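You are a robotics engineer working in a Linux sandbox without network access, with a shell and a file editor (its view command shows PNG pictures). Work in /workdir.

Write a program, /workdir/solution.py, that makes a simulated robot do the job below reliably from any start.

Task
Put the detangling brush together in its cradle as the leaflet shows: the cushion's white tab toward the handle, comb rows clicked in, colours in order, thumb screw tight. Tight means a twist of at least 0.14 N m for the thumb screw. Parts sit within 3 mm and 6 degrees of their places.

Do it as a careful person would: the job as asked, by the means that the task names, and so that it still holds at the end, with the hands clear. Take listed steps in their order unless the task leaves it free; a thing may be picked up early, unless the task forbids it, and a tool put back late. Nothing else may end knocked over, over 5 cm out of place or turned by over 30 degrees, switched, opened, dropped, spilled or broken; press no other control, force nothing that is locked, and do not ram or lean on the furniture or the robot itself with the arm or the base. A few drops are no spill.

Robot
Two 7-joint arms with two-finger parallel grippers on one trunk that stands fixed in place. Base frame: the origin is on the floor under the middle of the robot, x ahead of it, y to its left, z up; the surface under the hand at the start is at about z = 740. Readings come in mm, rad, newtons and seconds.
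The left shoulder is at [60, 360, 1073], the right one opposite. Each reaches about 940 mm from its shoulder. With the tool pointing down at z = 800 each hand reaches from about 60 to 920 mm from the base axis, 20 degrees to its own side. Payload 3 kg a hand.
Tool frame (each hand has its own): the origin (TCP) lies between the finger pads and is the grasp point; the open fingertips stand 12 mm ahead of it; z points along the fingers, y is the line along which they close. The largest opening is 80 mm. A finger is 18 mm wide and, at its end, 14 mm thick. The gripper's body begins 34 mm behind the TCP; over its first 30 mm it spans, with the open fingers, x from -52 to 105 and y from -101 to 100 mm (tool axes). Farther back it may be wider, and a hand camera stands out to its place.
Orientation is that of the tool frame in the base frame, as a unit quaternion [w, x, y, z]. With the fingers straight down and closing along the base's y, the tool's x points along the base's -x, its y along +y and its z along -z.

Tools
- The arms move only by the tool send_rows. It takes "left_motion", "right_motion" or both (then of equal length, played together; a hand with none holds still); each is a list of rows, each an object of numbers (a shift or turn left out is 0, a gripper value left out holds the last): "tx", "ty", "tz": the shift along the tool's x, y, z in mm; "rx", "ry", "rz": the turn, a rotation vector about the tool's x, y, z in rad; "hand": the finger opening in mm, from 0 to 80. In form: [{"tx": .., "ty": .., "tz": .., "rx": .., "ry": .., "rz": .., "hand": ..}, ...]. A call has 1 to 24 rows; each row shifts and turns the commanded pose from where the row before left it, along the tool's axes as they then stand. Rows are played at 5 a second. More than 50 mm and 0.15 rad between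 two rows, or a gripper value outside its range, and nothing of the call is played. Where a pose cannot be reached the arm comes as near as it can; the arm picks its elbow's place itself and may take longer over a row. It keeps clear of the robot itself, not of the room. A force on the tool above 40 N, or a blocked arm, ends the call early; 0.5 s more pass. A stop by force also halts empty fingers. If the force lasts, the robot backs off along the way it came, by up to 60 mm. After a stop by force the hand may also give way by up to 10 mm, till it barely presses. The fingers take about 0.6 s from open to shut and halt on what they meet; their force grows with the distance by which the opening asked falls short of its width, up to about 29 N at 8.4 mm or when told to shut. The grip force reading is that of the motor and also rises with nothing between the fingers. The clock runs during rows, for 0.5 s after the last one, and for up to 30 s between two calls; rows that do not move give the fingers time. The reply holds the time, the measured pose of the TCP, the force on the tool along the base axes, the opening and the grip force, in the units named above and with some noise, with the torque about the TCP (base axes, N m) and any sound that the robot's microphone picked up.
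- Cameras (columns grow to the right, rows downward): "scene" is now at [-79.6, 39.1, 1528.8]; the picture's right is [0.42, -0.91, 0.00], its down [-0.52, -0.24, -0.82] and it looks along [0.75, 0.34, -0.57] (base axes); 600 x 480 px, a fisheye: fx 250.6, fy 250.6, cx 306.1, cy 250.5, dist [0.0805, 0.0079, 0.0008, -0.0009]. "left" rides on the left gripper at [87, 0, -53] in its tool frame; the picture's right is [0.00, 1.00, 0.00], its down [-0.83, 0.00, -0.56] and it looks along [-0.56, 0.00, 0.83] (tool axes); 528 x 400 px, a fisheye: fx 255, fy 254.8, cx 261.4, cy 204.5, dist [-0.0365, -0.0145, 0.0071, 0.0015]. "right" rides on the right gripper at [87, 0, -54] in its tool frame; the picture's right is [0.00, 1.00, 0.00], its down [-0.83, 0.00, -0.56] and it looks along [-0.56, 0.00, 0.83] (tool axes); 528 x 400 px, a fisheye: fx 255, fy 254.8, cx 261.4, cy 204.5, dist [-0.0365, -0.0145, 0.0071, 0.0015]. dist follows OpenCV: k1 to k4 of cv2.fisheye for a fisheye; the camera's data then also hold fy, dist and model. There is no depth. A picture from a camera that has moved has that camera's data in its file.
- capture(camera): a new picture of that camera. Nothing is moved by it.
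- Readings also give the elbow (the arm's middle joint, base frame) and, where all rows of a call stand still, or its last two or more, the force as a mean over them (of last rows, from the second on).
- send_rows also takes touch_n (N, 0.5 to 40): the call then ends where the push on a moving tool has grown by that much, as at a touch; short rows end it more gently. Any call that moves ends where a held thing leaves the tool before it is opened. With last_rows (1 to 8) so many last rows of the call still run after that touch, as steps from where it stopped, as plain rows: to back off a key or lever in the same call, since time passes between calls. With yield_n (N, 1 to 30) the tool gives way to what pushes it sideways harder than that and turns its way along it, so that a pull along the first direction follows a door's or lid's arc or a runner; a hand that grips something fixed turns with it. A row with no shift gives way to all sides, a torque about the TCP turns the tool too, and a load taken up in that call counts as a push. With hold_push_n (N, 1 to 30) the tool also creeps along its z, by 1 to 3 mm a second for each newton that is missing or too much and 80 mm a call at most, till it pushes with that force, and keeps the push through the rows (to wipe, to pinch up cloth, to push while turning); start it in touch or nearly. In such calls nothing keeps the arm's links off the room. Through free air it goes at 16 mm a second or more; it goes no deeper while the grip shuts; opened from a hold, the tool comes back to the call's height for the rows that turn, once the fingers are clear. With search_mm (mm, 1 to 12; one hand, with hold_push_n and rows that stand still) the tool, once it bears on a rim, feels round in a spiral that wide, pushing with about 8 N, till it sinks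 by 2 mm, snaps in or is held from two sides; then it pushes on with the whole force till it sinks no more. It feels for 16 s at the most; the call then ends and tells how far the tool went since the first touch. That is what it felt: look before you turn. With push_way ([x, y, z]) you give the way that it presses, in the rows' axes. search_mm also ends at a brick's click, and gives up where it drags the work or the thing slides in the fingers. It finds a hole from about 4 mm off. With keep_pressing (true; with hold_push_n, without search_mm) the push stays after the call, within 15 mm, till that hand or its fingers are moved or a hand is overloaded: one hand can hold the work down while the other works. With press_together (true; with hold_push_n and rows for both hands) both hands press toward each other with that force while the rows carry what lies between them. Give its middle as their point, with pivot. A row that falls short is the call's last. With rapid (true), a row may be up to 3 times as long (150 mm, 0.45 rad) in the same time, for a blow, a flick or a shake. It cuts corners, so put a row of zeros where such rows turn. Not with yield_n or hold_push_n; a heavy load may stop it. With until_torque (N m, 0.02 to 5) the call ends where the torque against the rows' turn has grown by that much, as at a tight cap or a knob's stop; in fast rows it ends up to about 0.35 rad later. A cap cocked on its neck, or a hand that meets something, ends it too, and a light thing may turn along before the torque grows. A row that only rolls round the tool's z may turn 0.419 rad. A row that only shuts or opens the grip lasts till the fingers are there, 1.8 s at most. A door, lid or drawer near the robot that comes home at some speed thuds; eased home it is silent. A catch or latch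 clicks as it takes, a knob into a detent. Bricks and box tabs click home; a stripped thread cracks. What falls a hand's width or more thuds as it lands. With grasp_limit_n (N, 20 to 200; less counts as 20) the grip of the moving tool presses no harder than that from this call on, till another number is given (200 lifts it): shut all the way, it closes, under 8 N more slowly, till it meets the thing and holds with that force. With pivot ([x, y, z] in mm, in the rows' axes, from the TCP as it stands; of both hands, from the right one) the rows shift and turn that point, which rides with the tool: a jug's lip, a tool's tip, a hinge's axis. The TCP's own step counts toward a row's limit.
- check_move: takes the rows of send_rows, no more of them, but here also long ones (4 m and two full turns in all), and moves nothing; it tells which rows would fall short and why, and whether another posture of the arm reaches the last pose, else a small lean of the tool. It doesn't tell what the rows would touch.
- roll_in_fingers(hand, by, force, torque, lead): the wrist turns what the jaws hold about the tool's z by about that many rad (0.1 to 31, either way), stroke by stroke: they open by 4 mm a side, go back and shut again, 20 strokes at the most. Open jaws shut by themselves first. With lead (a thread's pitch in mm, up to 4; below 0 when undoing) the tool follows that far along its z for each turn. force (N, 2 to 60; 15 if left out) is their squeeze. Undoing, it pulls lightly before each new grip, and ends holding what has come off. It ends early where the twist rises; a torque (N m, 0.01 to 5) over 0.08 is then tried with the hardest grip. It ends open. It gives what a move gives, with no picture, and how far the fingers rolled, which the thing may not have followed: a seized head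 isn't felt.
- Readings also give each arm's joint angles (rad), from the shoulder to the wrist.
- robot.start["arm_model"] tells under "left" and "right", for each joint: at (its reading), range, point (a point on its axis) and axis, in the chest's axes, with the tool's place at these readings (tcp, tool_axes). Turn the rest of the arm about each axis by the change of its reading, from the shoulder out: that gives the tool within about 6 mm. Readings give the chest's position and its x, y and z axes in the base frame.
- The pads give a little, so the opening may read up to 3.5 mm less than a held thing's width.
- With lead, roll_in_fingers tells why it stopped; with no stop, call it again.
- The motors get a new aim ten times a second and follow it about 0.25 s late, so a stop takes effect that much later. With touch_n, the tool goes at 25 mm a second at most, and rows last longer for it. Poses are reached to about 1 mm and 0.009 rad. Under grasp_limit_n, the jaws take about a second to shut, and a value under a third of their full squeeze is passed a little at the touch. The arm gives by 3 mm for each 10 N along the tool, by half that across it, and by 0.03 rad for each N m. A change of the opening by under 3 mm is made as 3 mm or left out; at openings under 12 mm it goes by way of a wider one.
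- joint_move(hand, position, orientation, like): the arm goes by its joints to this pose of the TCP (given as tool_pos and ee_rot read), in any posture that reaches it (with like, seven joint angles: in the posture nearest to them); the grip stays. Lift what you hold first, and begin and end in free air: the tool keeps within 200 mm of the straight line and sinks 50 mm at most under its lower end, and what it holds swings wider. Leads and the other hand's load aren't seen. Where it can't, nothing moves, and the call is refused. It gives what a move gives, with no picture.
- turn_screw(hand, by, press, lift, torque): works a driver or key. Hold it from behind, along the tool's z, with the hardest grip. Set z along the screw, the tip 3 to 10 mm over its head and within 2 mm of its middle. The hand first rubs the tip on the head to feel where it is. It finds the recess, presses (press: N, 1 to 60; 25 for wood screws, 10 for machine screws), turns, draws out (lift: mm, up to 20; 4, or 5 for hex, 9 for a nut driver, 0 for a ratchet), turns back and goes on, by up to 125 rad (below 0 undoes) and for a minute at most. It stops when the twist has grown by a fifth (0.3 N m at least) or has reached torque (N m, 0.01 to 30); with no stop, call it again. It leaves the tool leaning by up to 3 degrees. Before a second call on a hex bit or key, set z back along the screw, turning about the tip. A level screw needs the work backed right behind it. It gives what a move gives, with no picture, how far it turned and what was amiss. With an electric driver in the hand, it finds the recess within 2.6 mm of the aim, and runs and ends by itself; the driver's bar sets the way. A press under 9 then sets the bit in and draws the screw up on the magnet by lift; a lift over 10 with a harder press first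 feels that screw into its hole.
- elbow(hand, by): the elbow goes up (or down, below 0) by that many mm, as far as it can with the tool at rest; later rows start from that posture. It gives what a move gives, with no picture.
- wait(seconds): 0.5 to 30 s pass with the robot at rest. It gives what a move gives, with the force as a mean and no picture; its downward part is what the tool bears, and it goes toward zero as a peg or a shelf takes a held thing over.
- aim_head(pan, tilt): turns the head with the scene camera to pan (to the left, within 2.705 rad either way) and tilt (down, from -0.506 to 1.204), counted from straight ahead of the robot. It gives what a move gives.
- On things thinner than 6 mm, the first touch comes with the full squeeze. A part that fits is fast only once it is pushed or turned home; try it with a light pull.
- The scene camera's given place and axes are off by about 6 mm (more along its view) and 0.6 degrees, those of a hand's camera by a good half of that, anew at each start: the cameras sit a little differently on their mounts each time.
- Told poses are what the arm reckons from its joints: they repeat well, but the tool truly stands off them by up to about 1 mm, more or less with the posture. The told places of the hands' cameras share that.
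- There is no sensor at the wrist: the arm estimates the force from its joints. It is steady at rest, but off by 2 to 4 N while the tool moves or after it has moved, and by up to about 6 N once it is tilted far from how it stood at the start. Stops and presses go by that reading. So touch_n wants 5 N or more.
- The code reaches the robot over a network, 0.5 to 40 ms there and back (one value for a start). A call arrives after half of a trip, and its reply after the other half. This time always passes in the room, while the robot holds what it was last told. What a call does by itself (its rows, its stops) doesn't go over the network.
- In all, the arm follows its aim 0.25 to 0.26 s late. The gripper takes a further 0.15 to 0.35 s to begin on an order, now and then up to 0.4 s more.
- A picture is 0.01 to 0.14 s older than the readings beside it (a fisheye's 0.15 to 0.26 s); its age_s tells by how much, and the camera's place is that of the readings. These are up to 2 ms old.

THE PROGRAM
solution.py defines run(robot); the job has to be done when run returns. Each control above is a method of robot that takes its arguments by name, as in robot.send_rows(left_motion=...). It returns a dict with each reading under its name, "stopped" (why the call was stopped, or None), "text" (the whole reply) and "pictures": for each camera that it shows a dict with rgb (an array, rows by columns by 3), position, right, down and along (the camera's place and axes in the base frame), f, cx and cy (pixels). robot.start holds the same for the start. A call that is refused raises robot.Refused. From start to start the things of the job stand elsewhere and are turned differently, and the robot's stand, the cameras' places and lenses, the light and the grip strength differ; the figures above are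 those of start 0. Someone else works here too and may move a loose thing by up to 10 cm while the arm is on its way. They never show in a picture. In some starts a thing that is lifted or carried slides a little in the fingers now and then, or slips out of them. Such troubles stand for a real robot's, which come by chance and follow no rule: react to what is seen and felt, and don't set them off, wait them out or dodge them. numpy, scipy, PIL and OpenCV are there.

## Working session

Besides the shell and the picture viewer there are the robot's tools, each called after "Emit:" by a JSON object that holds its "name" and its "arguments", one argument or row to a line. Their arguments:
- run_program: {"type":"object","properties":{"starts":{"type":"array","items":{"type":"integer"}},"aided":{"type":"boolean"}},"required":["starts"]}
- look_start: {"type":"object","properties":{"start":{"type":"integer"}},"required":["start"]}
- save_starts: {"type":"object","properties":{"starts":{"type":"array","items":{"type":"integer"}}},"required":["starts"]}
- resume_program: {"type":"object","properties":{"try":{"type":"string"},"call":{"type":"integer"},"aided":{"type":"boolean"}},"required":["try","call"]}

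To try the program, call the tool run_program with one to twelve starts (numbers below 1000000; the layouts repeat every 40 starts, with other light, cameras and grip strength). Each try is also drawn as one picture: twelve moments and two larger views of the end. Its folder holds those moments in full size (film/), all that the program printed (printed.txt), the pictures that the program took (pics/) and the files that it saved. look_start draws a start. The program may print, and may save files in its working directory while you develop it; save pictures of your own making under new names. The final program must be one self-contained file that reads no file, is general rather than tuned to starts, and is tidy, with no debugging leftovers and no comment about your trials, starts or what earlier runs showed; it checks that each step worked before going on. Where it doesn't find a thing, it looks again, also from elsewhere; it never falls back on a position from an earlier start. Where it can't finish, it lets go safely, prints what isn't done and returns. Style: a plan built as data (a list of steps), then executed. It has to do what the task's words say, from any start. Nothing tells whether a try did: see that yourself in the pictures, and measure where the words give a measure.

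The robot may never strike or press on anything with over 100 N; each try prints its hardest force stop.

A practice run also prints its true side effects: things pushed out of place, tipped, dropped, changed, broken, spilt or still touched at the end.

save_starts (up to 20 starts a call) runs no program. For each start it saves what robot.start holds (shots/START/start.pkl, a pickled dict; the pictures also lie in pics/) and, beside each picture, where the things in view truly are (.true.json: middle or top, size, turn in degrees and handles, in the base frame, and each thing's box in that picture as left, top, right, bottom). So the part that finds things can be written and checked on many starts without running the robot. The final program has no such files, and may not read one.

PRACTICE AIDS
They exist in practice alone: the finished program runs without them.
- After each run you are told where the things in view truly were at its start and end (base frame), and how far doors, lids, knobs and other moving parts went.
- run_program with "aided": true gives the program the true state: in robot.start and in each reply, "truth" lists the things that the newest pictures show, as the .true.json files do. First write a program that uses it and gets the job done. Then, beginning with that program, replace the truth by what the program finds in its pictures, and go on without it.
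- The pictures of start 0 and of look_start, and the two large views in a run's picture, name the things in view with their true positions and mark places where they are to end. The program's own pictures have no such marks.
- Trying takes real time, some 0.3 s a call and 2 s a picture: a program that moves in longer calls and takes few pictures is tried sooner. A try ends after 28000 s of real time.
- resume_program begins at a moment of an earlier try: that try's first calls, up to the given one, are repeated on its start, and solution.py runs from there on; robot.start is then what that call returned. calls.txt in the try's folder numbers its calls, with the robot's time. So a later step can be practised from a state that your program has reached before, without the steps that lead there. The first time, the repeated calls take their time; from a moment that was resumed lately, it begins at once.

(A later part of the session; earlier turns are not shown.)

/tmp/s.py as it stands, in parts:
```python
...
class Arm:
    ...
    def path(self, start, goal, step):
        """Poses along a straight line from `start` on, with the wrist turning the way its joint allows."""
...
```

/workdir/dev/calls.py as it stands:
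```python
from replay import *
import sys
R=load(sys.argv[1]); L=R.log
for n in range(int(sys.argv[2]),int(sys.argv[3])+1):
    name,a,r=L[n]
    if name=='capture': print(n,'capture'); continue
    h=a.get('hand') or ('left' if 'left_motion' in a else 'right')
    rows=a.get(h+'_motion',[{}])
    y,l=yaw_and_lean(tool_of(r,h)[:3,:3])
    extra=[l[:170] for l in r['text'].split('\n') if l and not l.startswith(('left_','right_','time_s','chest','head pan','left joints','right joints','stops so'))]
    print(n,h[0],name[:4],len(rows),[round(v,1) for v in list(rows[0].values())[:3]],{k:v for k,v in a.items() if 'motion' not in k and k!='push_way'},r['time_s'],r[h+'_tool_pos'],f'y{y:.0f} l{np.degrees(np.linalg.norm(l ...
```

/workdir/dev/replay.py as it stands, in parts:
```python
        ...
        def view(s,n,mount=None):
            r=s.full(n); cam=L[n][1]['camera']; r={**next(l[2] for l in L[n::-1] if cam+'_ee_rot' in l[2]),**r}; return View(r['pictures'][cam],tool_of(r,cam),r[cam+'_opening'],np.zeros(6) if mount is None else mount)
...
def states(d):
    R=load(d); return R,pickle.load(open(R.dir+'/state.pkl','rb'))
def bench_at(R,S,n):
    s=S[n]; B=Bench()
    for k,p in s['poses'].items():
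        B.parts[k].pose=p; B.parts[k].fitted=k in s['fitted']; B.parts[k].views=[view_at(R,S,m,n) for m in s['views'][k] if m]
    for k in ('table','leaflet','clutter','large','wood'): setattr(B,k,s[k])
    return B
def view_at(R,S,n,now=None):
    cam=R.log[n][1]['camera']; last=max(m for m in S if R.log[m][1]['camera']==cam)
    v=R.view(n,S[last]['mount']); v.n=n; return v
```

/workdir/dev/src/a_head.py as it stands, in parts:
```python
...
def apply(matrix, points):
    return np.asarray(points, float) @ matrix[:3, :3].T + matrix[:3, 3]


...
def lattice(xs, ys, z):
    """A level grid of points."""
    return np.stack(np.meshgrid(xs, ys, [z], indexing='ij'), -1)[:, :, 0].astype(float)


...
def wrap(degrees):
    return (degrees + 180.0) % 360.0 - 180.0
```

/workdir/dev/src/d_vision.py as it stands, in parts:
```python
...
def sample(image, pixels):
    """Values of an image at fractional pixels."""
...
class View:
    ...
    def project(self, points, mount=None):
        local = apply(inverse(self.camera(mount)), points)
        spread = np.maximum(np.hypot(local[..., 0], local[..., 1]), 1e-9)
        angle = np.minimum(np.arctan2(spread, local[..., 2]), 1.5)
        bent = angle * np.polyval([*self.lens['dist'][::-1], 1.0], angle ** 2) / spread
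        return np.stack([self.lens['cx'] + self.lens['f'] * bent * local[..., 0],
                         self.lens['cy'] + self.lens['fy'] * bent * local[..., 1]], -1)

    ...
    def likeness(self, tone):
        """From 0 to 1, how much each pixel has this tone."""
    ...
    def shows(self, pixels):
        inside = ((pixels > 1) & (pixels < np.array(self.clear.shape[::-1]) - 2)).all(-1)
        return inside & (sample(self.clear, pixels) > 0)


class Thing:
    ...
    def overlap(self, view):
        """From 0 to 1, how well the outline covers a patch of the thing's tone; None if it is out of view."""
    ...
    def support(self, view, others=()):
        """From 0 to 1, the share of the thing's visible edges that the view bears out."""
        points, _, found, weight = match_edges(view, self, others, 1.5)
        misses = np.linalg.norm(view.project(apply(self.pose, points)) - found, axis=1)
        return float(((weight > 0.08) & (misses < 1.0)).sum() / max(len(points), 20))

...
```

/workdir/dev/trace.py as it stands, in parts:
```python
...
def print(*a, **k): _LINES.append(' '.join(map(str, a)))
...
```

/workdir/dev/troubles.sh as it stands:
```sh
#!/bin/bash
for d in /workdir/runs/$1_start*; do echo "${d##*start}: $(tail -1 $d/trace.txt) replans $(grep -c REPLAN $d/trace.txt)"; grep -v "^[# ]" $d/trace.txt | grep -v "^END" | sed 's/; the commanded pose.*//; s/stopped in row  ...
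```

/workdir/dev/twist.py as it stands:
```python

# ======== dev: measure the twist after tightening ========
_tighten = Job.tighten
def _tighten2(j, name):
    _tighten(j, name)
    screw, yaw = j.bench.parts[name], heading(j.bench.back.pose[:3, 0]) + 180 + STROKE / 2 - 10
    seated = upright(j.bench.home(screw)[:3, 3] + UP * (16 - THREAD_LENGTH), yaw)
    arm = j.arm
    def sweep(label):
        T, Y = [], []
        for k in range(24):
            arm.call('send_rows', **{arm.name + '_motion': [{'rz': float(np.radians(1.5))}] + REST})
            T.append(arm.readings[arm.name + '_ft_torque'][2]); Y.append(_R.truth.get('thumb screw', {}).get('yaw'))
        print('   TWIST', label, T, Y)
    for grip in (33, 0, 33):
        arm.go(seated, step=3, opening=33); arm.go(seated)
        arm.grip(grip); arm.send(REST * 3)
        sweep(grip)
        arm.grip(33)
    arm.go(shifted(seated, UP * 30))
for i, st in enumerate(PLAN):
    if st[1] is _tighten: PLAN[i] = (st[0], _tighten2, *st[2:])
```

Emit:
{"name": "run_program", "arguments": {
  "starts": [71,72,74,80,81,82,83,84,85,86,87,89],
  "aided": true
}}

```text
start 71: the program ran to its end; ended at 1314 s after 715 calls; force stops 0; side effects: none; picture: runs/027_start71/film.png
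truly, at the start (base frame, mm): brush cushion middle [393.0, 85.0, 746.0], turned -30.0 degrees; brush frame middle [717.0, 151.0, 744.0], turned -7.0 degrees; red comb row middle [582.0, -211.0, 744.0], turned 123.0 degrees; orange comb row middle [623.0, 195.0, 744.0], turned -178.0 degrees; yellow comb row middle [762.0, -41.0, 744.0], turned -149.0 degrees; green comb row middle [535.0, 224.0, 744.0], turned 110.0 degrees; blue comb row middle [661.0, -95.0, 744.0], turned -128.0 degrees; thumb screw middle [761.0, -134.0, 751.0], turned -52.0 degrees; thumb nut middle [566.0, -322.0, 747.0], turned -90.0 degrees; thumb nut middle [626.0, -322.0, 747.0], turned -90.0 degrees; crank middle [723.0, -313.0, 759.0], turned -5.0 degrees; brush back middle [591.0, -38.0, 755.0], turned -90.0 degrees; mill stand middle [631.0, -452.0, 810.0], turned -90.0 degrees; hair towel middle [701.0, 389.0, 761.0], its own corners [[778.0, 465.0, 743.0], [710.0, 408.0, 743.0], [563.0, 443.0, 778.0], [666.0, 267.0, 746.0]], 28% lying open; bridge bar middle [746.0, -452.0, 745.0], turned -87.0 degrees; leaflet middle [916.0, -10.0, 873.0], turned -92.0 degrees
truly, at the end (base frame, mm): brush cushion middle [591.0, 17.0, 763.0], turned -90.0 degrees; brush frame middle [591.0, 7.0, 766.0], turned -91.0 degrees; red comb row middle [591.0, 51.0, 777.0], turned -91.0 degrees; orange comb row middle [591.0, 35.0, 777.0], turned -90.0 degrees; yellow comb row middle [591.0, 19.0, 777.0], turned -90.0 degrees; green comb row middle [591.0, 3.0, 777.0], turned -91.0 degrees; blue comb row middle [590.0, -13.0, 778.0], turned -90.0 degrees; thumb screw middle [591.0, -45.0, 769.0], turned -123.0 degrees; thumb nut middle [566.0, -322.0, 747.0], turned -90.0 degrees; coarse sieve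 middle [566.0, -602.0, 753.0], turned -90.0 degrees; mill stand middle [631.0, -452.0, 810.0], turned -90.0 degrees; thumb nut middle [626.0, -322.0, 747.0], turned -90.0 degrees
TIGHT 0 troubles

start 72: the program ran to its end; ended at 1274 s after 682 calls; force stops 0; side effects: none; picture: runs/027_start72/film.png
truly, at the start (base frame, mm): brush cushion middle [666.0, 62.0, 746.0], turned 172.0 degrees; brush frame middle [806.0, 5.0, 744.0], turned 105.0 degrees; red comb row middle [722.0, -411.0, 744.0], turned -94.0 degrees; orange comb row middle [709.0, -224.0, 744.0], turned -23.0 degrees; yellow comb row middle [556.0, -33.0, 744.0], turned -156.0 degrees; green comb row middle [646.0, -43.0, 747.0], turned 106.0 degrees; blue comb row middle [798.0, -106.0, 747.0], turned 0.0 degrees; thumb screw middle [776.0, -335.0, 751.0], turned -61.0 degrees; thumb nut middle [616.0, -472.0, 747.0], turned -90.0 degrees; thumb nut middle [676.0, -472.0, 747.0], turned -90.0 degrees; brush back middle [641.0, -188.0, 755.0], turned -90.0 degrees; mill stand middle [681.0, -602.0, 810.0], turned -90.0 degrees; crank middle [773.0, -463.0, 759.0], turned -5.0 degrees; hair towel middle [752.0, 239.0, 761.0], its own corners [[828.0, 315.0, 743.0], [760.0, 258.0, 743.0], [613.0, 293.0, 778.0], [716.0, 117.0, 746.0]], 28% lying open
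truly, at the end (base frame, mm): brush cushion middle [641.0, -135.0, 763.0], turned -90.0 degrees; brush frame middle [641.0, -145.0, 766.0], turned -91.0 degrees; red comb row middle [641.0, -100.0, 777.0], turned -89.0 degrees; orange comb row middle [641.0, -116.0, 777.0], turned -91.0 degrees; yellow comb row middle [641.0, -132.0, 777.0], turned -90.0 degrees; green comb row middle [641.0, -148.0, 777.0], turned -91.0 degrees; blue comb row middle [641.0, -164.0, 777.0], turned -90.0 degrees; thumb screw middle [641.0, -196.0, 769.0], turned -117.0 degrees; thumb nut middle [616.0, -472.0, 747.0], turned -90.0 degrees; thumb nut middle [676.0, -472.0, 747.0], turned -90.0 degrees
TIGHT 0 troubles

start 74: the program ran to its end; ended at 1455 s after 803 calls; force stops 0; side effects: none; picture: runs/027_start74/film.png
truly, at the start (base frame, mm): brush cushion middle [550.0, 178.0, 746.0], turned 162.0 degrees; brush frame middle [729.0, 135.0, 744.0], turned -13.0 degrees; red comb row middle [644.0, 218.0, 744.0], turned -23.0 degrees; orange comb row middle [697.0, -271.0, 744.0], turned 161.0 degrees; yellow comb row middle [816.0, -165.0, 744.0], turned 164.0 degrees; green comb row middle [716.0, 9.0, 744.0], turned -91.0 degrees; blue comb row middle [556.0, -29.0, 744.0], turned 117.0 degrees; thumb screw middle [717.0, -192.0, 751.0], turned -65.0 degrees; brush back middle [641.0, -38.0, 755.0], turned -90.0 degrees; thumb nut middle [616.0, -322.0, 747.0], turned -90.0 degrees; thumb nut middle [676.0, -322.0, 747.0], turned -90.0 degrees; hair towel middle [751.0, 389.0, 761.0], its own corners [[828.0, 465.0, 743.0], [760.0, 408.0, 743.0], [613.0, 443.0, 778.0], [716.0, 267.0, 746.0]], 28% lying open; crank middle [773.0,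 -313.0, 759.0], turned -5.0 degrees; mill stand middle [681.0, -452.0, 810.0], turned -90.0 degrees
truly, at the end (base frame, mm): brush cushion middle [642.0, 16.0, 763.0], turned -90.0 degrees; brush frame middle [642.0, 6.0, 766.0], turned -90.0 degrees; red comb row middle [642.0, 51.0, 777.0], turned -90.0 degrees; orange comb row middle [642.0, 35.0, 777.0], turned -89.0 degrees; yellow comb row middle [642.0, 19.0, 777.0], turned -90.0 degrees; green comb row middle [642.0, 3.0, 777.0], turned -90.0 degrees; blue comb row middle [642.0, -13.0, 777.0], turned -90.0 degrees; thumb screw middle [641.0, -45.0, 769.0], turned -132.0 degrees; thumb nut middle [616.0, -322.0, 747.0], turned -90.0 degrees; coarse sieve middle [616.0, -602.0, 753.0], turned -90.0 degrees; mill stand middle [681.0, -452.0, 810.0], turned -90.0 degrees
TIGHT 6 troubles

start 80: the program ran to its end; ended at 1311 s after 698 calls; force stops 0; side effects: none; picture: runs/027_start80/film.png
truly, at the start (base frame, mm): brush cushion middle [453.0, 118.0, 746.0], turned -83.0 degrees; brush frame middle [675.0, 88.0, 744.0], turned -16.0 degrees; red comb row middle [778.0, -87.0, 744.0], turned -62.0 degrees; orange comb row middle [764.0, 175.0, 744.0], turned -84.0 degrees; yellow comb row middle [664.0, 178.0, 744.0], turned 69.0 degrees; green comb row middle [755.0, -263.0, 744.0], turned -103.0 degrees; blue comb row middle [663.0, -33.0, 744.0], turned -61.0 degrees; thumb screw middle [767.0, -190.0, 751.0], turned -171.0 degrees; thumb nut middle [626.0, -372.0, 747.0], turned -90.0 degrees; crank middle [723.0, -363.0, 759.0], turned -5.0 degrees; thumb nut middle [566.0, -372.0, 747.0], turned -90.0 degrees; brush back middle [591.0, -88.0, 755.0],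 turned -90.0 degrees; mill stand middle [631.0, -502.0, 810.0], turned -90.0 degrees; hair towel middle [701.0, 339.0, 761.0], its own corners [[778.0, 415.0, 743.0], [710.0, 358.0, 743.0], [563.0, 393.0, 778.0], [666.0, 217.0, 746.0]], 28% lying open; bridge bar middle [746.0, -502.0, 745.0], turned -87.0 degrees; leaflet middle [932.0, -11.0, 873.0], turned -90.0 degrees
truly, at the end (base frame, mm): brush cushion middle [592.0, -33.0, 763.0], turned -90.0 degrees; brush frame middle [593.0, -43.0, 766.0], turned -90.0 degrees; red comb row middle [592.0, 1.0, 777.0], turned -90.0 degrees; orange comb row middle [592.0, -15.0, 777.0], turned -91.0 degrees; yellow comb row middle [592.0, -31.0, 777.0], turned -90.0 degrees; green comb row middle [592.0, -47.0, 777.0], turned -90.0 degrees; blue comb row middle [592.0, -63.0, 777.0], turned -90.0 degrees; thumb screw middle [592.0, -95.0, 769.0], turned -109.0 degrees; thumb nut middle [566.0, -372.0, 747.0], turned -90.0 degrees; mill stand middle [631.0, -502.0, 810.0], turned -90.0 degrees; thumb nut middle [626.0, -372.0, 747.0], turned -90.0 degrees; coarse sieve middle [566.0, -652.0, 753.0], turned -90.0 degrees
TIGHT 0 troubles

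start 81: the program ran to its end; ended at 1369 s after 743 calls; force stops 0; side effects: none; picture: runs/027_start81/film.png
truly, at the start (base frame, mm): brush cushion middle [576.0, -7.0, 746.0], turned -156.0 degrees; brush frame middle [798.0, 57.0, 744.0], turned 168.0 degrees; red comb row middle [721.0, -270.0, 745.0], turned -82.0 degrees; orange comb row middle [840.0, -385.0, 744.0], turned -100.0 degrees; yellow comb row middle [683.0, -11.0, 744.0], turned -141.0 degrees; green comb row middle [682.0, 66.0, 744.0], turned 122.0 degrees; blue comb row middle [604.0, -346.0, 744.0], turned -91.0 degrees; thumb screw middle [712.0, -117.0, 754.0], turned -157.0 degrees; brush back middle [641.0, -188.0, 755.0], turned -90.0 degrees; thumb nut middle [616.0, -472.0, 747.0], turned -90.0 degrees; hair towel middle [752.0, 239.0, 761.0], its own corners [[828.0, 315.0, 743.0], [760.0, 258.0, 743.0], [613.0, 293.0, 778.0], [716.0, 117.0, 746.0]], 28% lying open; thumb nut middle [676.0, -472.0, 747.0], turned -90.0 degrees; crank middle [773.0, -463.0, 759.0], turned -5.0 degrees; mill stand middle [681.0, -602.0, 810.0], turned -90.0 degrees
truly, at the end (base frame, mm): brush cushion middle [641.0, -134.0, 763.0], turned -90.0 degrees; brush frame middle [641.0, -144.0, 766.0], turned -90.0 degrees; red comb row middle [641.0, -100.0, 777.0], turned -91.0 degrees; orange comb row middle [641.0, -116.0, 777.0], turned -91.0 degrees; yellow comb row middle [641.0, -132.0, 777.0], turned -92.0 degrees; green comb row middle [641.0, -148.0, 777.0], turned -91.0 degrees; blue comb row middle [641.0, -164.0, 777.0], turned -90.0 degrees; thumb screw middle [641.0, -196.0, 769.0], turned 154.0 degrees; thumb nut middle [616.0, -472.0, 747.0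], turned -90.0 degrees; thumb nut middle [676.0, -472.0, 747.0], turned -90.0 degrees
TIGHT 1 troubles

start 82: the program ran to its end; ended at 1382 s after 919 calls; force stops 0; side effects: none; picture: runs/027_start82/film.png
truly, at the start (base frame, mm): brush cushion middle [471.0, 33.0, 746.0], turned 148.0 degrees; brush frame middle [647.0, 121.0, 744.0], turned -9.0 degrees; red comb row middle [587.0, -254.0, 744.0], turned 30.0 degrees; orange comb row middle [741.0, -251.0, 744.0], turned -175.0 degrees; yellow comb row middle [772.0, 148.0, 744.0], turned -171.0 degrees; green comb row middle [628.0, 127.0, 747.0], turned -147.0 degrees; blue comb row middle [659.0, -151.0, 744.0], turned -163.0 degrees; thumb screw middle [783.0, 1.0, 751.0], turned -97.0 degrees; thumb nut middle [626.0, -372.0, 747.0], turned -90.0 degrees; thumb nut middle [566.0, -372.0, 747.0], turned -90.0 degrees; crank middle [723.0, -363.0, 759.0], turned -5.0 degrees; mill stand middle [631.0, -502.0, 810.0], turned -90.0 degrees; hair towel middle [701.0, 339.0, 761.0], its own corners [[778.0, 415.0, 743.0], [710.0, 358.0, 743.0], [563.0, 393.0, 778.0], [666.0, 217.0, 746.0]], 28% lying open; bridge bar middle [746.0, -502.0, 745.0], turned -87.0 degrees; brush back middle [591.0, -88.0, 755.0], turned -90.0 degrees; coarse sieve middle [566.0, -652.0, 753.0], turned -90.0 degrees
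truly, at the end (base frame, mm): brush cushion middle [592.0, -35.0, 763.0], turned -90.0 degrees; brush frame middle [591.0, -46.0, 766.0], turned -90.0 degrees; red comb row middle [592.0, -1.0, 777.0], turned -90.0 degrees; orange comb row middle [592.0, -17.0, 777.0], turned -90.0 degrees; yellow comb row middle [592.0, -33.0, 777.0], turned -91.0 degrees; green comb row middle [592.0, -49.0, 777.0], turned -90.0 degrees; blue comb row middle [592.0, -65.0, 777.0], turned -91.0 degrees; thumb screw middle [783.0, 1.0, 751.0], turned -97.0 degrees; thumb nut middle [566.0, -372.0, 747.0], turned -90.0 degrees; mill stand middle [631.0, -502.0, 810.0], turned -90.0 degrees; thumb nut middle [626.0, -372.0, 747.0], turned -90.0 degrees; coarse sieve middle [566.0, -652.0, 753.0], turned -90.0 degrees
FAILED 12 troubles

start 83: the program ran to its end; ended at 1405 s after 776 calls; force stops 0; side effects: none; picture: runs/027_start83/film.png
truly, at the start (base frame, mm): brush cushion middle [671.0, 39.0, 746.0], turned 80.0 degrees; brush frame middle [785.0, 58.0, 744.0], turned 10.0 degrees; red comb row middle [823.0, -224.0, 744.0], turned 123.0 degrees; orange comb row middle [715.0, -323.0, 744.0], turned 87.0 degrees; yellow comb row middle [520.0, 64.0, 744.0], turned 76.0 degrees; green comb row middle [590.0, 90.0, 744.0], turned 129.0 degrees; blue comb row middle [499.0, -30.0, 744.0], turned 104.0 degrees; thumb screw middle [770.0, -144.0, 755.0], turned -102.0 degrees; thumb nut middle [616.0, -422.0, 747.0], turned -90.0 degrees; thumb nut middle [676.0, -422.0, 747.0], turned -90.0 degrees; brush back middle [641.0, -138.0, 755.0], turned -90.0 degrees; hair towel middle [752.0, 289.0, 761.0], its own corners [[828.0, 365.0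, 743.0], [760.0, 308.0, 743.0], [613.0, 343.0, 778.0], [716.0, 167.0, 746.0]], 28% lying open; crank middle [773.0, -413.0, 759.0], turned -5.0 degrees; mill stand middle [681.0, -552.0, 810.0], turned -90.0 degrees
truly, at the end (base frame, mm): brush cushion middle [642.0, -84.0, 763.0], turned -91.0 degrees; brush frame middle [642.0, -94.0, 766.0], turned -91.0 degrees; red comb row middle [642.0, -50.0, 777.0], turned -90.0 degrees; orange comb row middle [642.0, -66.0, 777.0], turned -90.0 degrees; yellow comb row middle [642.0, -82.0, 777.0], turned -90.0 degrees; green comb row middle [641.0, -98.0, 777.0], turned -90.0 degrees; blue comb row middle [641.0, -114.0, 777.0], turned -91.0 degrees; thumb screw middle [641.0, -145.0, 769.0], turned -116.0 degrees; thumb nut middle [616.0, -422.0, 747.0], turned -90.0 degrees; thumb nut middle [676.0, -422.0, 747.0], turned -90.0 degrees
TIGHT 4 troubles

start 84: the program ran to its end; ended at 1296 s after 694 calls; force stops 0; side effects: none; picture: runs/027_start84/film.png
truly, at the start (base frame, mm): brush cushion middle [416.0, -30.0, 746.0], turned -177.0 degrees; brush frame middle [700.0, 158.0, 744.0], turned 2.0 degrees; red comb row middle [724.0, -268.0, 744.0], turned 172.0 degrees; orange comb row middle [623.0, -282.0, 744.0], turned 139.0 degrees; yellow comb row middle [580.0, 102.0, 744.0], turned -17.0 degrees; green comb row middle [737.0, 79.0, 744.0], turned -30.0 degrees; blue comb row middle [454.0, 143.0, 744.0], turned 42.0 degrees; thumb screw middle [777.0, -52.0, 751.0], turned 10.0 degrees; thumb nut middle [566.0, -372.0, 747.0], turned -90.0 degrees; thumb nut middle [626.0, -372.0, 747.0], turned -90.0 degrees; hair towel middle [701.0, 339.0, 761.0], its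 own corners [[778.0, 415.0, 743.0], [710.0, 358.0, 743.0], [563.0, 393.0, 778.0], [666.0, 217.0, 746.0]], 28% lying open; crank middle [723.0, -363.0, 759.0], turned -5.0 degrees; brush back middle [591.0, -88.0, 755.0], turned -90.0 degrees; mill stand middle [631.0, -502.0, 810.0], turned -90.0 degrees; bridge bar middle [746.0, -502.0, 745.0], turned -87.0 degrees
truly, at the end (base frame, mm): brush cushion middle [592.0, -33.0, 763.0], turned -90.0 degrees; brush frame middle [592.0, -43.0, 766.0], turned -90.0 degrees; red comb row middle [592.0, 1.0, 777.0], turned -90.0 degrees; orange comb row middle [592.0, -15.0, 777.0], turned -89.0 degrees; yellow comb row middle [592.0, -31.0, 777.0], turned -91.0 degrees; green comb row middle [592.0, -47.0, 777.0], turned -90.0 degrees; blue comb row middle [592.0, -63.0, 777.0], turned -91.0 degrees; thumb screw middle [591.0, -95.0, 769.0], turned -130.0 degrees; thumb nut middle [566.0, -372.0, 747.0], turned -90.0 degrees; mill stand middle [631.0, -502.0, 810.0], turned -90.0 degrees; thumb nut middle [626.0, -372.0, 747.0], turned -90.0 degrees; coarse sieve middle [566.0, -652.0, 753.0], turned -90.0 degrees
TIGHT 0 troubles

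start 85: the program ran to its end; ended at 1266 s after 674 calls; force stops 0; side effects: none; picture: runs/027_start85/film.png
truly, at the start (base frame, mm): brush cushion middle [404.0, 174.0, 746.0], turned -143.0 degrees; brush frame middle [678.0, 206.0, 744.0], turned -1.0 degrees; red comb row middle [692.0, -199.0, 744.0], turned 35.0 degrees; orange comb row middle [644.0, 32.0, 748.0], turned -15.0 degrees; yellow comb row middle [740.0, 153.0, 744.0], turned 59.0 degrees; green comb row middle [751.0, -24.0, 747.0], turned 0.0 degrees; blue comb row middle [701.0, 275.0, 744.0], turned 158.0 degrees; thumb screw middle [690.0, -71.0, 751.0], turned -170.0 degrees; thumb nut middle [626.0, -272.0, 747.0], turned -90.0 degrees; crank middle [723.0, -263.0, 759.0], turned -5.0 degrees; thumb nut middle [566.0, -272.0, 747.0], turned -90.0 degrees; brush back middle [591.0, 12.0, 755.0], turned -90.0 degrees; hair towel middle [701.0, 439.0, 761.0], its own corners [[778.0, 515.0, 743.0], [710.0, 458.0, 743.0], [563.0, 493.0, 778.0], [666.0, 317.0, 746.0]], 28% lying open; mill stand middle [631.0, -402.0, 810.0], turned -90.0 degrees; leaflet middle [914.0, 20.0, 873.0], turned -91.0 degrees; bridge bar middle [746.0, -402.0, 745.0], turned -87.0 degrees
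truly, at the end (base frame, mm): brush cushion middle [591.0, 65.0, 763.0], turned -90.0 degrees; brush frame middle [590.0, 55.0, 766.0], turned -90.0 degrees; red comb row middle [591.0, 100.0, 777.0], turned -90.0 degrees; orange comb row middle [591.0, 84.0, 777.0], turned -91.0 degrees; yellow comb row middle [591.0, 68.0, 777.0], turned -90.0 degrees; green comb row middle [591.0, 52.0, 777.0], turned -90.0 degrees; blue comb row middle [591.0, 36.0, 777.0], turned -91.0 degrees; thumb screw middle [591.0, 4.0, 769.0], turned -106.0 degrees; coarse sieve middle [566.0, -552.0, 753.0], turned -90.0 degrees; mill stand middle [631.0, -402.0, 810.0], turned -90.0 degrees; thumb nut middle [566.0, -272.0, 747.0], turned -90.0 degrees; fine sieve middle [656.0, -552.0, 753.0], turned -90.0 degrees; thumb nut middle [626.0, -272.0, 747.0], turned -90.0 degrees
TIGHT 0 troubles

start 86: the program ran to its end; ended at 1280 s after 705 calls; force stops 0; side effects: none; picture: runs/027_start86/film.png
truly, at the start (base frame, mm): brush cushion middle [539.0, 93.0, 746.0], turned 2.0 degrees; brush frame middle [783.0, 93.0, 744.0], turned -2.0 degrees; red comb row middle [849.0, -317.0, 744.0], turned -100.0 degrees; orange comb row middle [657.0, -364.0, 744.0], turned 104.0 degrees; yellow comb row middle [659.0, 65.0, 744.0], turned -102.0 degrees; green comb row middle [562.0, -101.0, 744.0], turned 162.0 degrees; blue comb row middle [721.0, -27.0, 745.0], turned 173.0 degrees; thumb screw middle [731.0, -172.0, 751.0], turned -105.0 degrees; thumb nut middle [616.0, -422.0, 747.0], turned -90.0 degrees; thumb nut middle [676.0, -422.0, 747.0], turned -90.0 degrees; brush back middle [641.0, -138.0, 755.0], turned -90.0 degrees; mill stand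 middle [681.0, -552.0, 810.0], turned -90.0 degrees; crank middle [773.0, -413.0, 759.0], turned -5.0 degrees; hair towel middle [752.0, 289.0, 761.0], its own corners [[828.0, 365.0, 743.0], [760.0, 308.0, 743.0], [613.0, 343.0, 778.0], [716.0, 167.0, 746.0]], 28% lying open
truly, at the end (base frame, mm): brush cushion middle [641.0, -83.0, 763.0], turned -91.0 degrees; brush frame middle [641.0, -93.0, 766.0], turned -91.0 degrees; red comb row middle [642.0, -49.0, 777.0], turned -90.0 degrees; orange comb row middle [641.0, -65.0, 777.0], turned -90.0 degrees; yellow comb row middle [641.0, -81.0, 777.0], turned -90.0 degrees; green comb row middle [641.0, -97.0, 777.0], turned -91.0 degrees; blue comb row middle [641.0, -113.0, 777.0], turned -91.0 degrees; thumb screw middle [641.0, -145.0, 769.0], turned 174.0 degrees; thumb nut middle [616.0, -422.0, 747.0], turned -90.0 degrees; thumb nut middle [676.0, -422.0, 747.0], turned -90.0 degrees
TIGHT 2 troubles

start 87: the program ran to its end; ended at 1336 s after 715 calls; force stops 0; side effects: none; picture: runs/027_start87/film.png
truly, at the start (base frame, mm): brush cushion middle [701.0, 177.0, 746.0], turned 1.0 degrees; brush frame middle [723.0, 103.0, 744.0], turned 2.0 degrees; red comb row middle [581.0, 147.0, 744.0], turned 49.0 degrees; orange comb row middle [796.0, 176.0, 744.0], turned -28.0 degrees; yellow comb row middle [785.0, 50.0, 744.0], turned -133.0 degrees; green comb row middle [506.0, 7.0, 744.0], turned -134.0 degrees; blue comb row middle [744.0, -208.0, 744.0], turned -34.0 degrees; thumb screw middle [810.0, -58.0, 751.0], turned -176.0 degrees; hair towel middle [702.0, 339.0, 761.0], its own corners [[778.0, 415.0, 743.0], [710.0, 358.0, 743.0], [563.0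, 393.0, 778.0], [666.0, 216.0, 746.0]], 28% lying open; brush back middle [591.0, -88.0, 755.0], turned -90.0 degrees; thumb nut middle [566.0, -372.0, 747.0], turned -90.0 degrees; thumb nut middle [626.0, -372.0, 747.0], turned -90.0 degrees; crank middle [723.0, -364.0, 759.0], turned -5.0 degrees; mill stand middle [631.0, -502.0, 810.0], turned -90.0 degrees
truly, at the end (base frame, mm): brush cushion middle [591.0, -34.0, 763.0], turned -90.0 degrees; brush frame middle [591.0, -44.0, 766.0], turned -91.0 degrees; red comb row middle [591.0, 0.0, 777.0], turned -90.0 degrees; orange comb row middle [591.0, -16.0, 777.0], turned -91.0 degrees; yellow comb row middle [591.0, -32.0, 777.0], turned -91.0 degrees; green comb row middle [591.0, -48.0, 777.0], turned -89.0 degrees; blue comb row middle [591.0, -64.0, 777.0], turned -91.0 degrees; thumb screw middle [591.0, -96.0, 769.0], turned -128.0 degrees; thumb nut middle [566.0, -372.0, 747.0], turned -90.0 degrees; mill stand middle [631.0, -502.0, 810.0], turned -90.0 degrees; thumb nut middle [626.0, -372.0, 747.0], turned -90.0 degrees; coarse sieve middle [566.0, -652.0, 753.0], turned -90.0 degrees
TIGHT 0 troubles

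start 89: the program ran to its end; ended at 1441 s after 764 calls; force stops 0; side effects: none; picture: runs/027_start89/film.png
truly, at the start (base frame, mm): brush cushion middle [514.0, 123.0, 746.0], turned 104.0 degrees; brush frame middle [680.0, 107.0, 744.0], turned -20.0 degrees; red comb row middle [768.0, -159.0, 744.0], turned -155.0 degrees; orange comb row middle [786.0, 92.0, 744.0], turned -91.0 degrees; yellow comb row middle [534.0, -95.0, 748.0], turned 157.0 degrees; green comb row middle [772.0, -91.0, 744.0], turned 150.0 degrees; blue comb row middle [657.0, -20.0, 744.0], turned 147.0 degrees; thumb screw middle [780.0, -15.0, 751.0], turned 141.0 degrees; brush back middle [591.0, -88.0, 755.0], turned -90.0 degrees; thumb nut middle [566.0, -372.0, 747.0], turned -90.0 degrees; thumb nut middle [626.0, -372.0, 747.0], turned -90.0 degrees; hair towel middle [702.0, 339.0, 761.0], its own corners [[778.0, 415.0, 743.0], [710.0, 358.0, 743.0], [563.0, 393.0, 778.0], [666.0, 216.0, 746.0]], 28% lying open; crank middle [723.0, -364.0, 759.0], turned -5.0 degrees; mill stand middle [631.0, -502.0, 810.0], turned -90.0 degrees
truly, at the end (base frame, mm): brush cushion middle [591.0, -35.0, 763.0], turned -91.0 degrees; brush frame middle [591.0, -46.0, 766.0], turned -91.0 degrees; red comb row middle [591.0, -1.0, 777.0], turned -91.0 degrees; orange comb row middle [591.0, -17.0, 777.0], turned -91.0 degrees; yellow comb row middle [591.0, -33.0, 777.0], turned -90.0 degrees; green comb row middle [591.0, -49.0, 777.0], turned -91.0 degrees; blue comb row middle [591.0, -65.0, 777.0], turned -90.0 degrees; thumb screw middle [591.0, -96.0, 769.0], turned -89.0 degrees; thumb nut middle [566.0, -372.0, 747.0], turned -90.0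 degrees; mill stand middle [631.0, -502.0, 810.0], turned -90.0 degrees; thumb nut middle [626.0, -372.0, 747.0], turned -90.0 degrees; coarse sieve middle [566.0, -652.0, 753.0], turned -90.0 degrees
TIGHT 1 troubles
```

```bash
cd /workdir; dev/troubles.sh 027 | grep -v "is together"; cat > /tmp/tw.py <<'E'
import glob,re,ast,numpy as np
for d in sorted(glob.glob('/workdir/runs/027_*')):
    L=[l for l in open(d+'/trace.txt') if 'TWIST' in l]
    if not L: continue
    v=[]
    for l in L:
        a,b=re.findall(r'\[[^\]]*\]',l); v.append((np.array(ast.literal_eval(a)),np.array(ast.literal_eval(b))))
    free=(v[0][0]+v[2][0])/2; t=v[1][0]-free; y=v[1][1]-v[0][1][-1]
    print(d[-2:],'free %.2f %.2f'%(v[0][0][4:].mean(),v[2][0][4:].mean()),'twist',t.reshape(-1,3).mean(1).round(2),'yaw',((y+180)%360-180)[2::3].astype(int),'after',int((v[2][1][-1]-v[0][1][-1]+180)%360-180))
E
python3 /tmp/tw.py
```

```text
71: END calls 715 t 1314 cpu 133 replans 4
72: END calls 682 t 1274 cpu 160 replans 1
74: END calls 803 t 1454 cpu 155 replans 0
   1 click the green comb row in: the green row has slid in the fingers
   2 lay the frame on: the frame has slid in the fingers
   1 lay the held part down: the right arm was stopped: the held thing left the tool
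   1 lay the frame on: the right arm was stopped: the held thing left the tool
   1 lay the frame on: the frame has slid in the fingers
80: END calls 698 t 1311 cpu 131 replans 1
81: END calls 743 t 1369 cpu 155 replans 3
   1 click the green comb row in: the right arm was stopped: the held thing left the tool
82: END calls 919 t 1382 cpu 221 replans 3
   1 put the cushion in, tab toward the handle: the right arm was stopped: the held thing left the tool
   2 click the orange comb row in: the right arm was stopped: the held thing left the tool
   8 set the thumb screw in its hole: the thumb screw was not seen
   1 Not done
83: END calls 776 t 1405 cpu 178 replans 1
   1 click the red comb row in: the right arm was stopped: the held thing left the tool
   1 click the yellow comb row in: the yellow row has slid in the fingers
   2 click the blue comb row in: the right arm was stopped: the held thing left the tool
84: END calls 694 t 1296 cpu 136 replans 3
85: END calls 674 t 1266 cpu 149 replans 2
86: END calls 705 t 1280 cpu 147 replans 0
   1 click the red comb row in: the right arm was stopped: the held thing left the tool
   1 click the orange comb row in: the right arm was stopped: the held thing left the tool
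87: END calls 715 t 1336 cpu 163 replans 3
89: END calls 764 t 1441 cpu 183 replans 2
   1 click the red comb row in: the red row has slid in the fingers
71 free -0.08 -0.11 twist [0.17 0.26 0.22 0.14 0.11 0.12 0.13 0.11] yaw [-1 -3 -4 -5 -5 -5 -6 -7] after -7
72 free 0.06 0.09 twist [0.12 0.22 0.18 0.3  0.31 0.35 0.53 0.29] yaw [ -1  -2  -5  -8 -10 -14 -15 -15] after -15
74 free 0.07 -0.06 twist [0.18 0.25 0.24 0.29 0.2  0.08 0.15 0.18] yaw [-1 -2 -4 -6 -8 -8 -9 -9] after -9
80 free 0.20 0.01 twist [0.14 0.12 0.25 0.24 0.12 0.13 0.14 0.16] yaw [ -3  -6  -9 -11 -13 -13 -14 -14] after -14
81 free 0.03 0.05 twist [0.05 0.25 0.32 0.33 0.28 0.27 0.22 0.16] yaw [ -2  -4  -7 -10 -13 -15 -16 -16] after -17
83 free 0.02 0.04 twist [0.17 0.23 0.24 0.26 0.31 0.34 0.31 0.03] yaw [ -4  -8 -12 -15 -18 -20 -21 -22] after -22
84 free -0.07 -0.04 twist [0.24 0.17 0.16 0.31 0.23 0.06 0.14 0.18] yaw [ -2  -4  -7  -9  -9 -10 -10 -11] after -11
85 free -0.20 -0.10 twist [0.25 0.28 0.4  0.35 0.24 0.22 0.12 0.14] yaw [ -2  -5  -8  -9 -10 -10 -11 -11] after -11
86 free -0.01 0.04 twist [0.21 0.14 0.16 0.09 0.14 0.19 0.21 0.22] yaw [-4 -5 -5 -5 -6 -7 -7 -8] after -8
87 free 0.09 0.03 twist [0.12 0.24 0.14 0.15 0.14 0.1  0.11 0.29] yaw [ -2  -4  -7  -8  -9  -9  -9 -10] after -10
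89 free 0.09 0.08 twist [0.09 0.19 0.22 0.22 0.28 0.14 0.12 0.14] yaw [ -1  -2  -5  -8 -10 -10 -11 -11] after -11
```

```bash
cd /workdir && grep -n "screw" runs/027_start82/trace.txt | head -20 | cut -c1-200; grep -h "heard" runs/027_*/trace.txt | grep -v snap | sed 's/.*heard/heard/' | cut -c1-80 | sort | uniq -c; ./py dev/calls.py runs/027_start82 0 60 | grep capture | tr '\n' ' '
```

```text
13:     thumb screw [783.6   0.6 750.2] r0/0 ov 0.57 sup 0.50 nv3 err [ 0.6 -0.4 -0.8] ttilt 90
123:   #556 inspect -> thumb screw LOST true [783.0, 1.0, 751.0]
124:#556 t938 seek thumb screw
125:   #597 seek -> thumb screw LOST true [783.0, 1.0, 751.0]
126:set the thumb screw in its hole: the thumb screw was not seen
128:#601 t993 seek thumb screw
129:   #642 seek -> thumb screw LOST true [783.0, 1.0, 751.0]
130:set the thumb screw in its hole: the thumb screw was not seen
132:#646 t1045 seek thumb screw
133:   #687 seek -> thumb screw LOST true [783.0, 1.0, 751.0]
134:set the thumb screw in its hole: the thumb screw was not seen
136:#691 t1102 seek thumb screw
137:   #733 seek -> thumb screw LOST true [783.0, 1.0, 751.0]
138:set the thumb screw in its hole: the thumb screw was not seen
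140:#737 t1157 seek thumb screw
141:   #779 seek -> thumb screw LOST true [783.0, 1.0, 751.0]
142:set the thumb screw in its hole: the thumb screw was not seen
144:#783 t1212 seek thumb screw
145:   #824 seek -> thumb screw LOST true [783.0, 1.0, 751.0]
146:set the thumb screw in its hole: the thumb screw was not seen
      1 heard: pop']
1 capture 2 capture 9 capture 13 capture 16 capture 19 capture 22 capture 25 capture 28 capture 31 capture 39 capture 43 capture 46 capture 49 capture 52 capture 55 capture 58 capture 
```

```bash
cd /workdir && grep -H "heard: pop" runs/0*/trace.txt | cut -c1-330; sed -n 112,126p runs/027_start82/trace.txt | cut -c1-200; ./py dev/calls.py runs/027_start82 540 600 | grep capture | tr '\n' ' '; cat dev/v.py; ./py dev/v.py runs/027_start82 $(./py dev/calls.py runs/027_start82 545 600 | grep capture | awk '{print $1}' | head -6)
```

```text
runs/020_start23/trace.txt:      #344 send_rows {} [420.1, -189.4, 765.7] F [-0.4, -2.3, 7.0] op 36.2 ['heard: pop']
runs/021_start25/trace.txt:      #554 roll_in_fingers {'hand': 'right', 'by': 1.3962634015954636, 'force': 15, 'torque': 0.18, 'lead': 1.0} [590.6, 7.2, 788.5] F [-1.2, 0.6, -0.2] op 32.8 ['heard: pop', 'fingers rolled: 1.396', 'strokes: 2']
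runs/025_start59/trace.txt:      #579 roll_in_fingers {'hand': 'right', 'by': 1.3962634015954636, 'force': 15, 'torque': 0.22, 'lead': 1.0} [643.9, -46.4, 787.3] F [-0.5, -3.6, 1.6] op 32.2 ['heard: pop', 'fingers rolled: 1.396', 'strokes: 3']
runs/027_start71/trace.txt:      #615 send_rows {} [590.6, -42.7, 785.9] F [1.1, -0.8, 0.3] op 33.0 ['heard: pop']
   #506 pick -> op 35.7
   #510 sight: inhand [-1.22 -0.01  0.88] [-0.3  3.1  0.2] back [ 0.19 -0.05] seat [-0.35  0.16] home [591.4 -65.9 783.5]
   #514 sight: inhand [-1.35 -0.31  1.29] [-0.5  0.6  0.2] back [-0.35  0.54] seat [0.17 0.75] home [591.3 -66.9 784.8]
      #517 send_rows {'hold_push_n': 24.0} [591.6, -66.2, 782.8] F [-6.3, -2.2, 24.2] op 35.7 ['heard: snap']
   #522 sits -> True blue row [590.5 -64.3 776. ] r1/0  err [-1.5 -0.3 -1. ] ttilt 0
#522 t894 approach fit right w56 m5.0 lean 0 frame [440.5 128.9 743.8] r0/0  err [-1.5 -1.1 -0.2] ttilt 0
   #531 pick -> op 54.9
   #536 sight: inhand [0.07 0.2  2.94] [ 0.2 -1.9 -0.1] back [ 0.   -0.19] seat [0. 0.] home [591.  -37.4 778.7]
   #540 sight: inhand [ 0.18 -0.31  0.23] [0.1 0.2 0. ] back [ 0.04 -0.61] seat [0. 0.] home [590.7 -38.2 778.9]
      #543 send_rows {'hold_push_n': 10.0} [591.2, -38.3, 778.6] F [0.6, 1.0, 10.0] op 54.6 []
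   #548 sits -> True frame [591.2 -45.9 765.8] r0/0  err [ 0.2  0.1 -0.2] ttilt 0
   #556 inspect -> thumb screw LOST true [783.0, 1.0, 751.0]
#556 t938 seek thumb screw
   #597 seek -> thumb screw LOST true [783.0, 1.0, 751.0]
set the thumb screw in its hole: the thumb screw was not seen
540 capture 548 capture 553 capture 556 capture 560 capture 564 capture 571 capture 575 capture 582 capture 586 capture 593 capture 597 capture from replay import *
import sys
R,S=states(sys.argv[1])
ims=[R.view(int(n)).lens['rgb'] for n in sys.argv[2:]]
for im,n in zip(ims,sys.argv[2:]): cv2.putText(im,n,(5,20),0,0.7,(255,255,0),2)
while len(ims)%3: ims.append(ims[0]*0)
cv2.imwrite('pics/m.png',np.vstack([np.hstack(ims[i:i+3]) for i in range(0,len(ims),3)])[...,::-1])
```

View /workdir/pics/m.png

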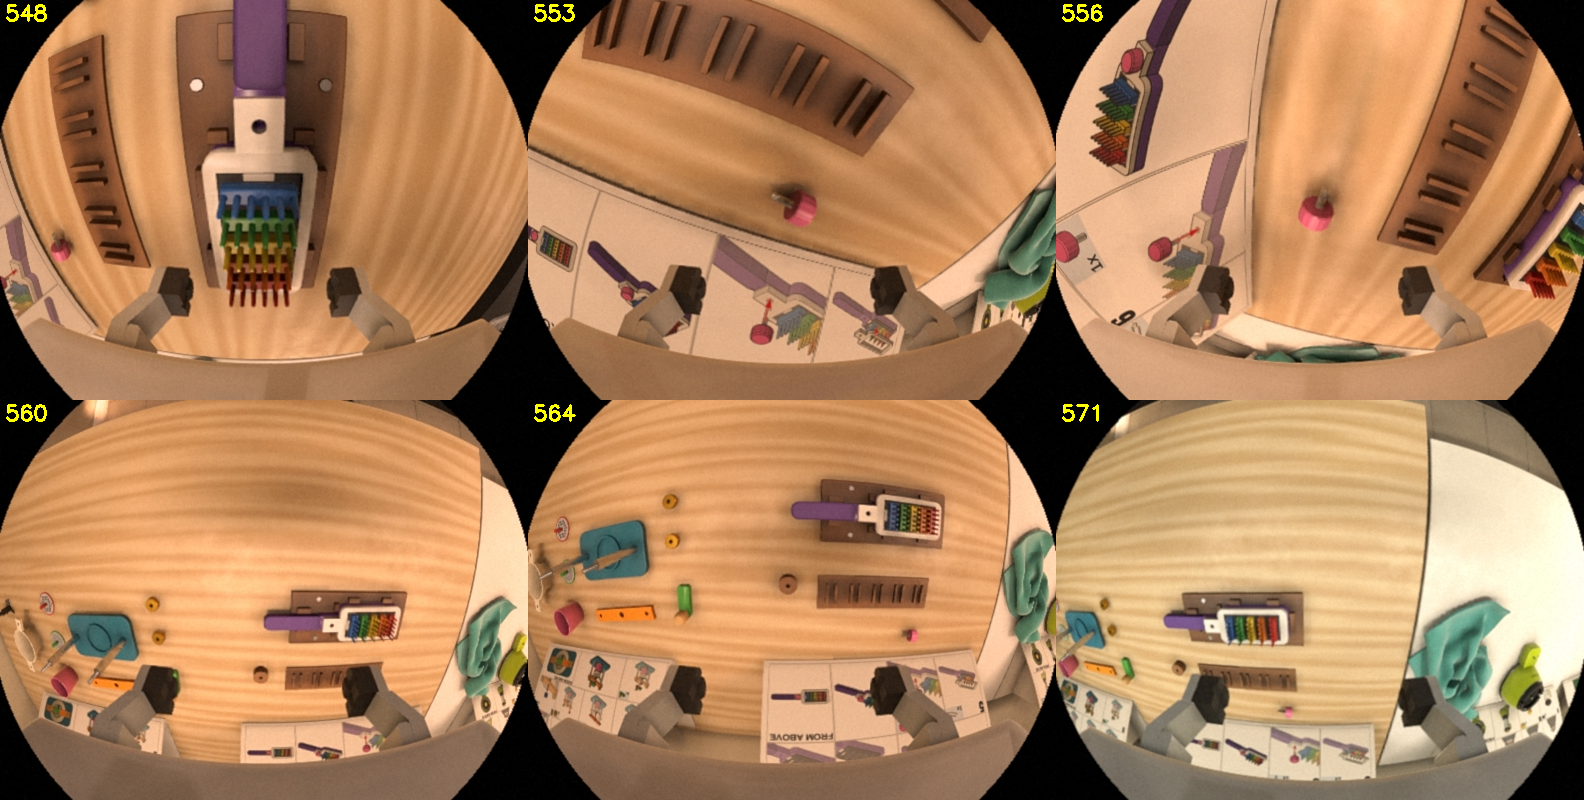

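```bash
cd /workdir && cat > /tmp/wb.py <<'E'
from replay import *
R,S=states('runs/027_start82')
for n in (553,556,564,571):
    v=view_at(R,S,n); rgb=np.asarray(v.lens['rgb'],np.float32)
    h,s,val=cv2.split(cv2.cvtColor(rgb/255,cv2.COLOR_RGB2HSV))
    wood=(v.clear>0)&(np.abs(h-36)<11)&(np.abs(s-0.42)<0.2)&(val>0.25)
    B=bench_at(R,S,553); p=B.parts['thumb screw']
    px=v.project(apply(p.pose,p.shape.body)); hs=sample(v.hsv,px); hs[:,0]=wrap(hs[:,0])
    print(n,'wood n',wood.sum(),np.median(rgb[wood],0),'hue pct',np.percentile(h[(v.clear>0)&(s>0.25)],[10,50,90]).round(),'knob hsv',np.percentile(hs,[15,50,85],axis=0).T.round(2).tolist(),'ov',p.overlap(v),'sup',p.support(v))
# casts over all runs: wood colour at known free wood
rows=[]
for d in sorted(glob.glob('runs/02[0-7]_start*')):
    if not os.path.exists(d+'/state.pkl') or '024' in d: continue
    R,S=states(d); ns=sorted(S)
    for n in (ns[2],ns[10]):
        v=R.view(n); rgb=np.asarray(v.lens['rgb'],np.float32)
        B=bench_at(R,S,ns[20]) if 0 else None
        back=S[ns[20]]['poses']['brush back'][:3,3]
        pts=back+lattice(np.arange(-250,-60,6),np.arange(-250,100,6),0).reshape(-1,3); px=v.project(pts); ok=v.shows(px)
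        c=np.median(sample(rgb,px[ok]),0); hsv=cv2.cvtColor(c[None,None].astype(np.float32)/255,cv2.COLOR_RGB2HSV)[0,0]
        rows.append((*hsv,d[5:],R.log[n][1]['camera']))
a=np.array([r[:3] for r in rows]); print(len(a),np.percentile(a,[0,2,10,50,90,98,100],axis=0).round(2))
for r in sorted(rows)[:6]+sorted(rows)[-4:]: print(np.round(r[:3],2),r[3:])
E
./py /tmp/wb.py
```

```text
553 wood n 106028 [204. 144.  94.] hue pct [22. 27. 28.] knob hsv [[-10.83, -3.46, 25.25], [0.43, 0.52, 0.6], [0.3, 0.54, 0.71]] ov 0.46760594844818115 sup 0.21428571428571427
556 wood n 109072 [229. 167. 113.] hue pct [22. 27. 28.] knob hsv [[-9.48, -1.74, 29.54], [0.44, 0.52, 0.59], [0.38, 0.64, 0.79]] ov 0.3741891384124756 sup 0.15748031496062992
564 wood n 124007 [218. 154.  99.] hue pct [25. 27. 29.] knob hsv [[-15.74, 4.81, 27.16], [0.41, 0.46, 0.53], [0.41, 0.67, 0.82]] ov 0.3842330574989319 sup 0.375
571 wood n 107540 [224. 184. 130.] hue pct [33. 35. 37.] knob hsv [[-27.05, 10.06, 24.64], [0.39, 0.42, 0.49], [0.48, 0.69, 0.79]] ov 0.3733106553554535 sup 0.3942307692307692
168 [[27.73  0.22  0.56]
 [30.99  0.31  0.58]
 [32.79  0.33  0.64]
 [35.47  0.39  0.72]
 [38.45  0.43  0.85]
 [40.35  0.47  0.93]
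 [45.39  0.55  0.99]]
[27.73  0.55  0.84] ('027_start82', 'right')
[29.31  0.49  0.89] ('025_start56', 'left')
[30.42  0.45  0.78] ('023_start42', 'left')
[30.73  0.38  0.84] ('025_start52', 'right')
[31.49  0.38  0.74] ('025_start51', 'left')
[31.6   0.36  0.71] ('025_start54', 'left')
[40.38  0.33  0.56] ('025_start49', 'left')
[41.49  0.31  0.76] ('027_start72', 'left')
[41.85  0.23  0.67] ('020_start18', 'left')
[45.39  0.22  0.83] ('023_start78', 'left')
```

```bash
cd /workdir && cat > /tmp/wb2.py <<'E'
from replay import *
ims=[]
for d,ns in (('runs/027_start82',(553,556)),('runs/023_start42',None),('runs/025_start56',None)):
    R,S=states(d)
    if ns is None:
        l=[x for x in open(d+'/trace.txt') if 'inspect -> thumb screw' in x][0]; n=int(l.split()[0][1:]); k=sorted(S).index(n); ns=sorted(S)[k-1:k+1]
    B=bench_at(R,S,ns[0]); p=B.parts['thumb screw']
    for n in ns:
        v=view_at(R,S,n); c=v.project(p.middle).astype(int); sl=(slice(c[1]-40,c[1]+40),slice(c[0]-40,c[0]+40))
        z=lambda a: cv2.resize(np.clip(a,0,255).astype(np.uint8),None,fx=3,fy=3,interpolation=cv2.INTER_NEAREST)
        hue=cv2.applyColorMap(np.clip((wrap(v.hsv[sl][...,0])+40)*3.2,0,255).astype(np.uint8),cv2.COLORMAP_JET)
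        ims.append(np.vstack([z(v.lens['rgb'][sl][...,::-1]),z(v.rgb[sl][...,::-1]),z(hue),z(np.dstack([v.likeness('pink')[sl]*255]*3))]))
        m=(wrap(v.hsv[sl][...,0])<8)&(v.hsv[sl][...,1]>0.25)
        print(d,n,np.percentile(wrap(v.hsv[sl][...,0][m]),[10,50,90]).round(),np.median(v.lens['rgb'][sl][m],0))
cv2.imwrite('pics/m.png',np.hstack(ims))
E
./py /tmp/wb2.py
```

```text
runs/027_start82 553 [-11.  -8.   5.] [177.  71.  76.]
runs/027_start82 556 [-10.  -4.   4.] [204.  86.  88.]
runs/023_start42 526 [-14. -10.   4.] [164.5  79.   93.5]
runs/023_start42 529 [-12.  -6.   2.] [172.   84.5  96.5]
runs/025_start56 477 [-14. -11.   0.] [167.  79.  99.]
runs/025_start56 480 [-15. -11.  -0.] [159.  82.  91.]
```

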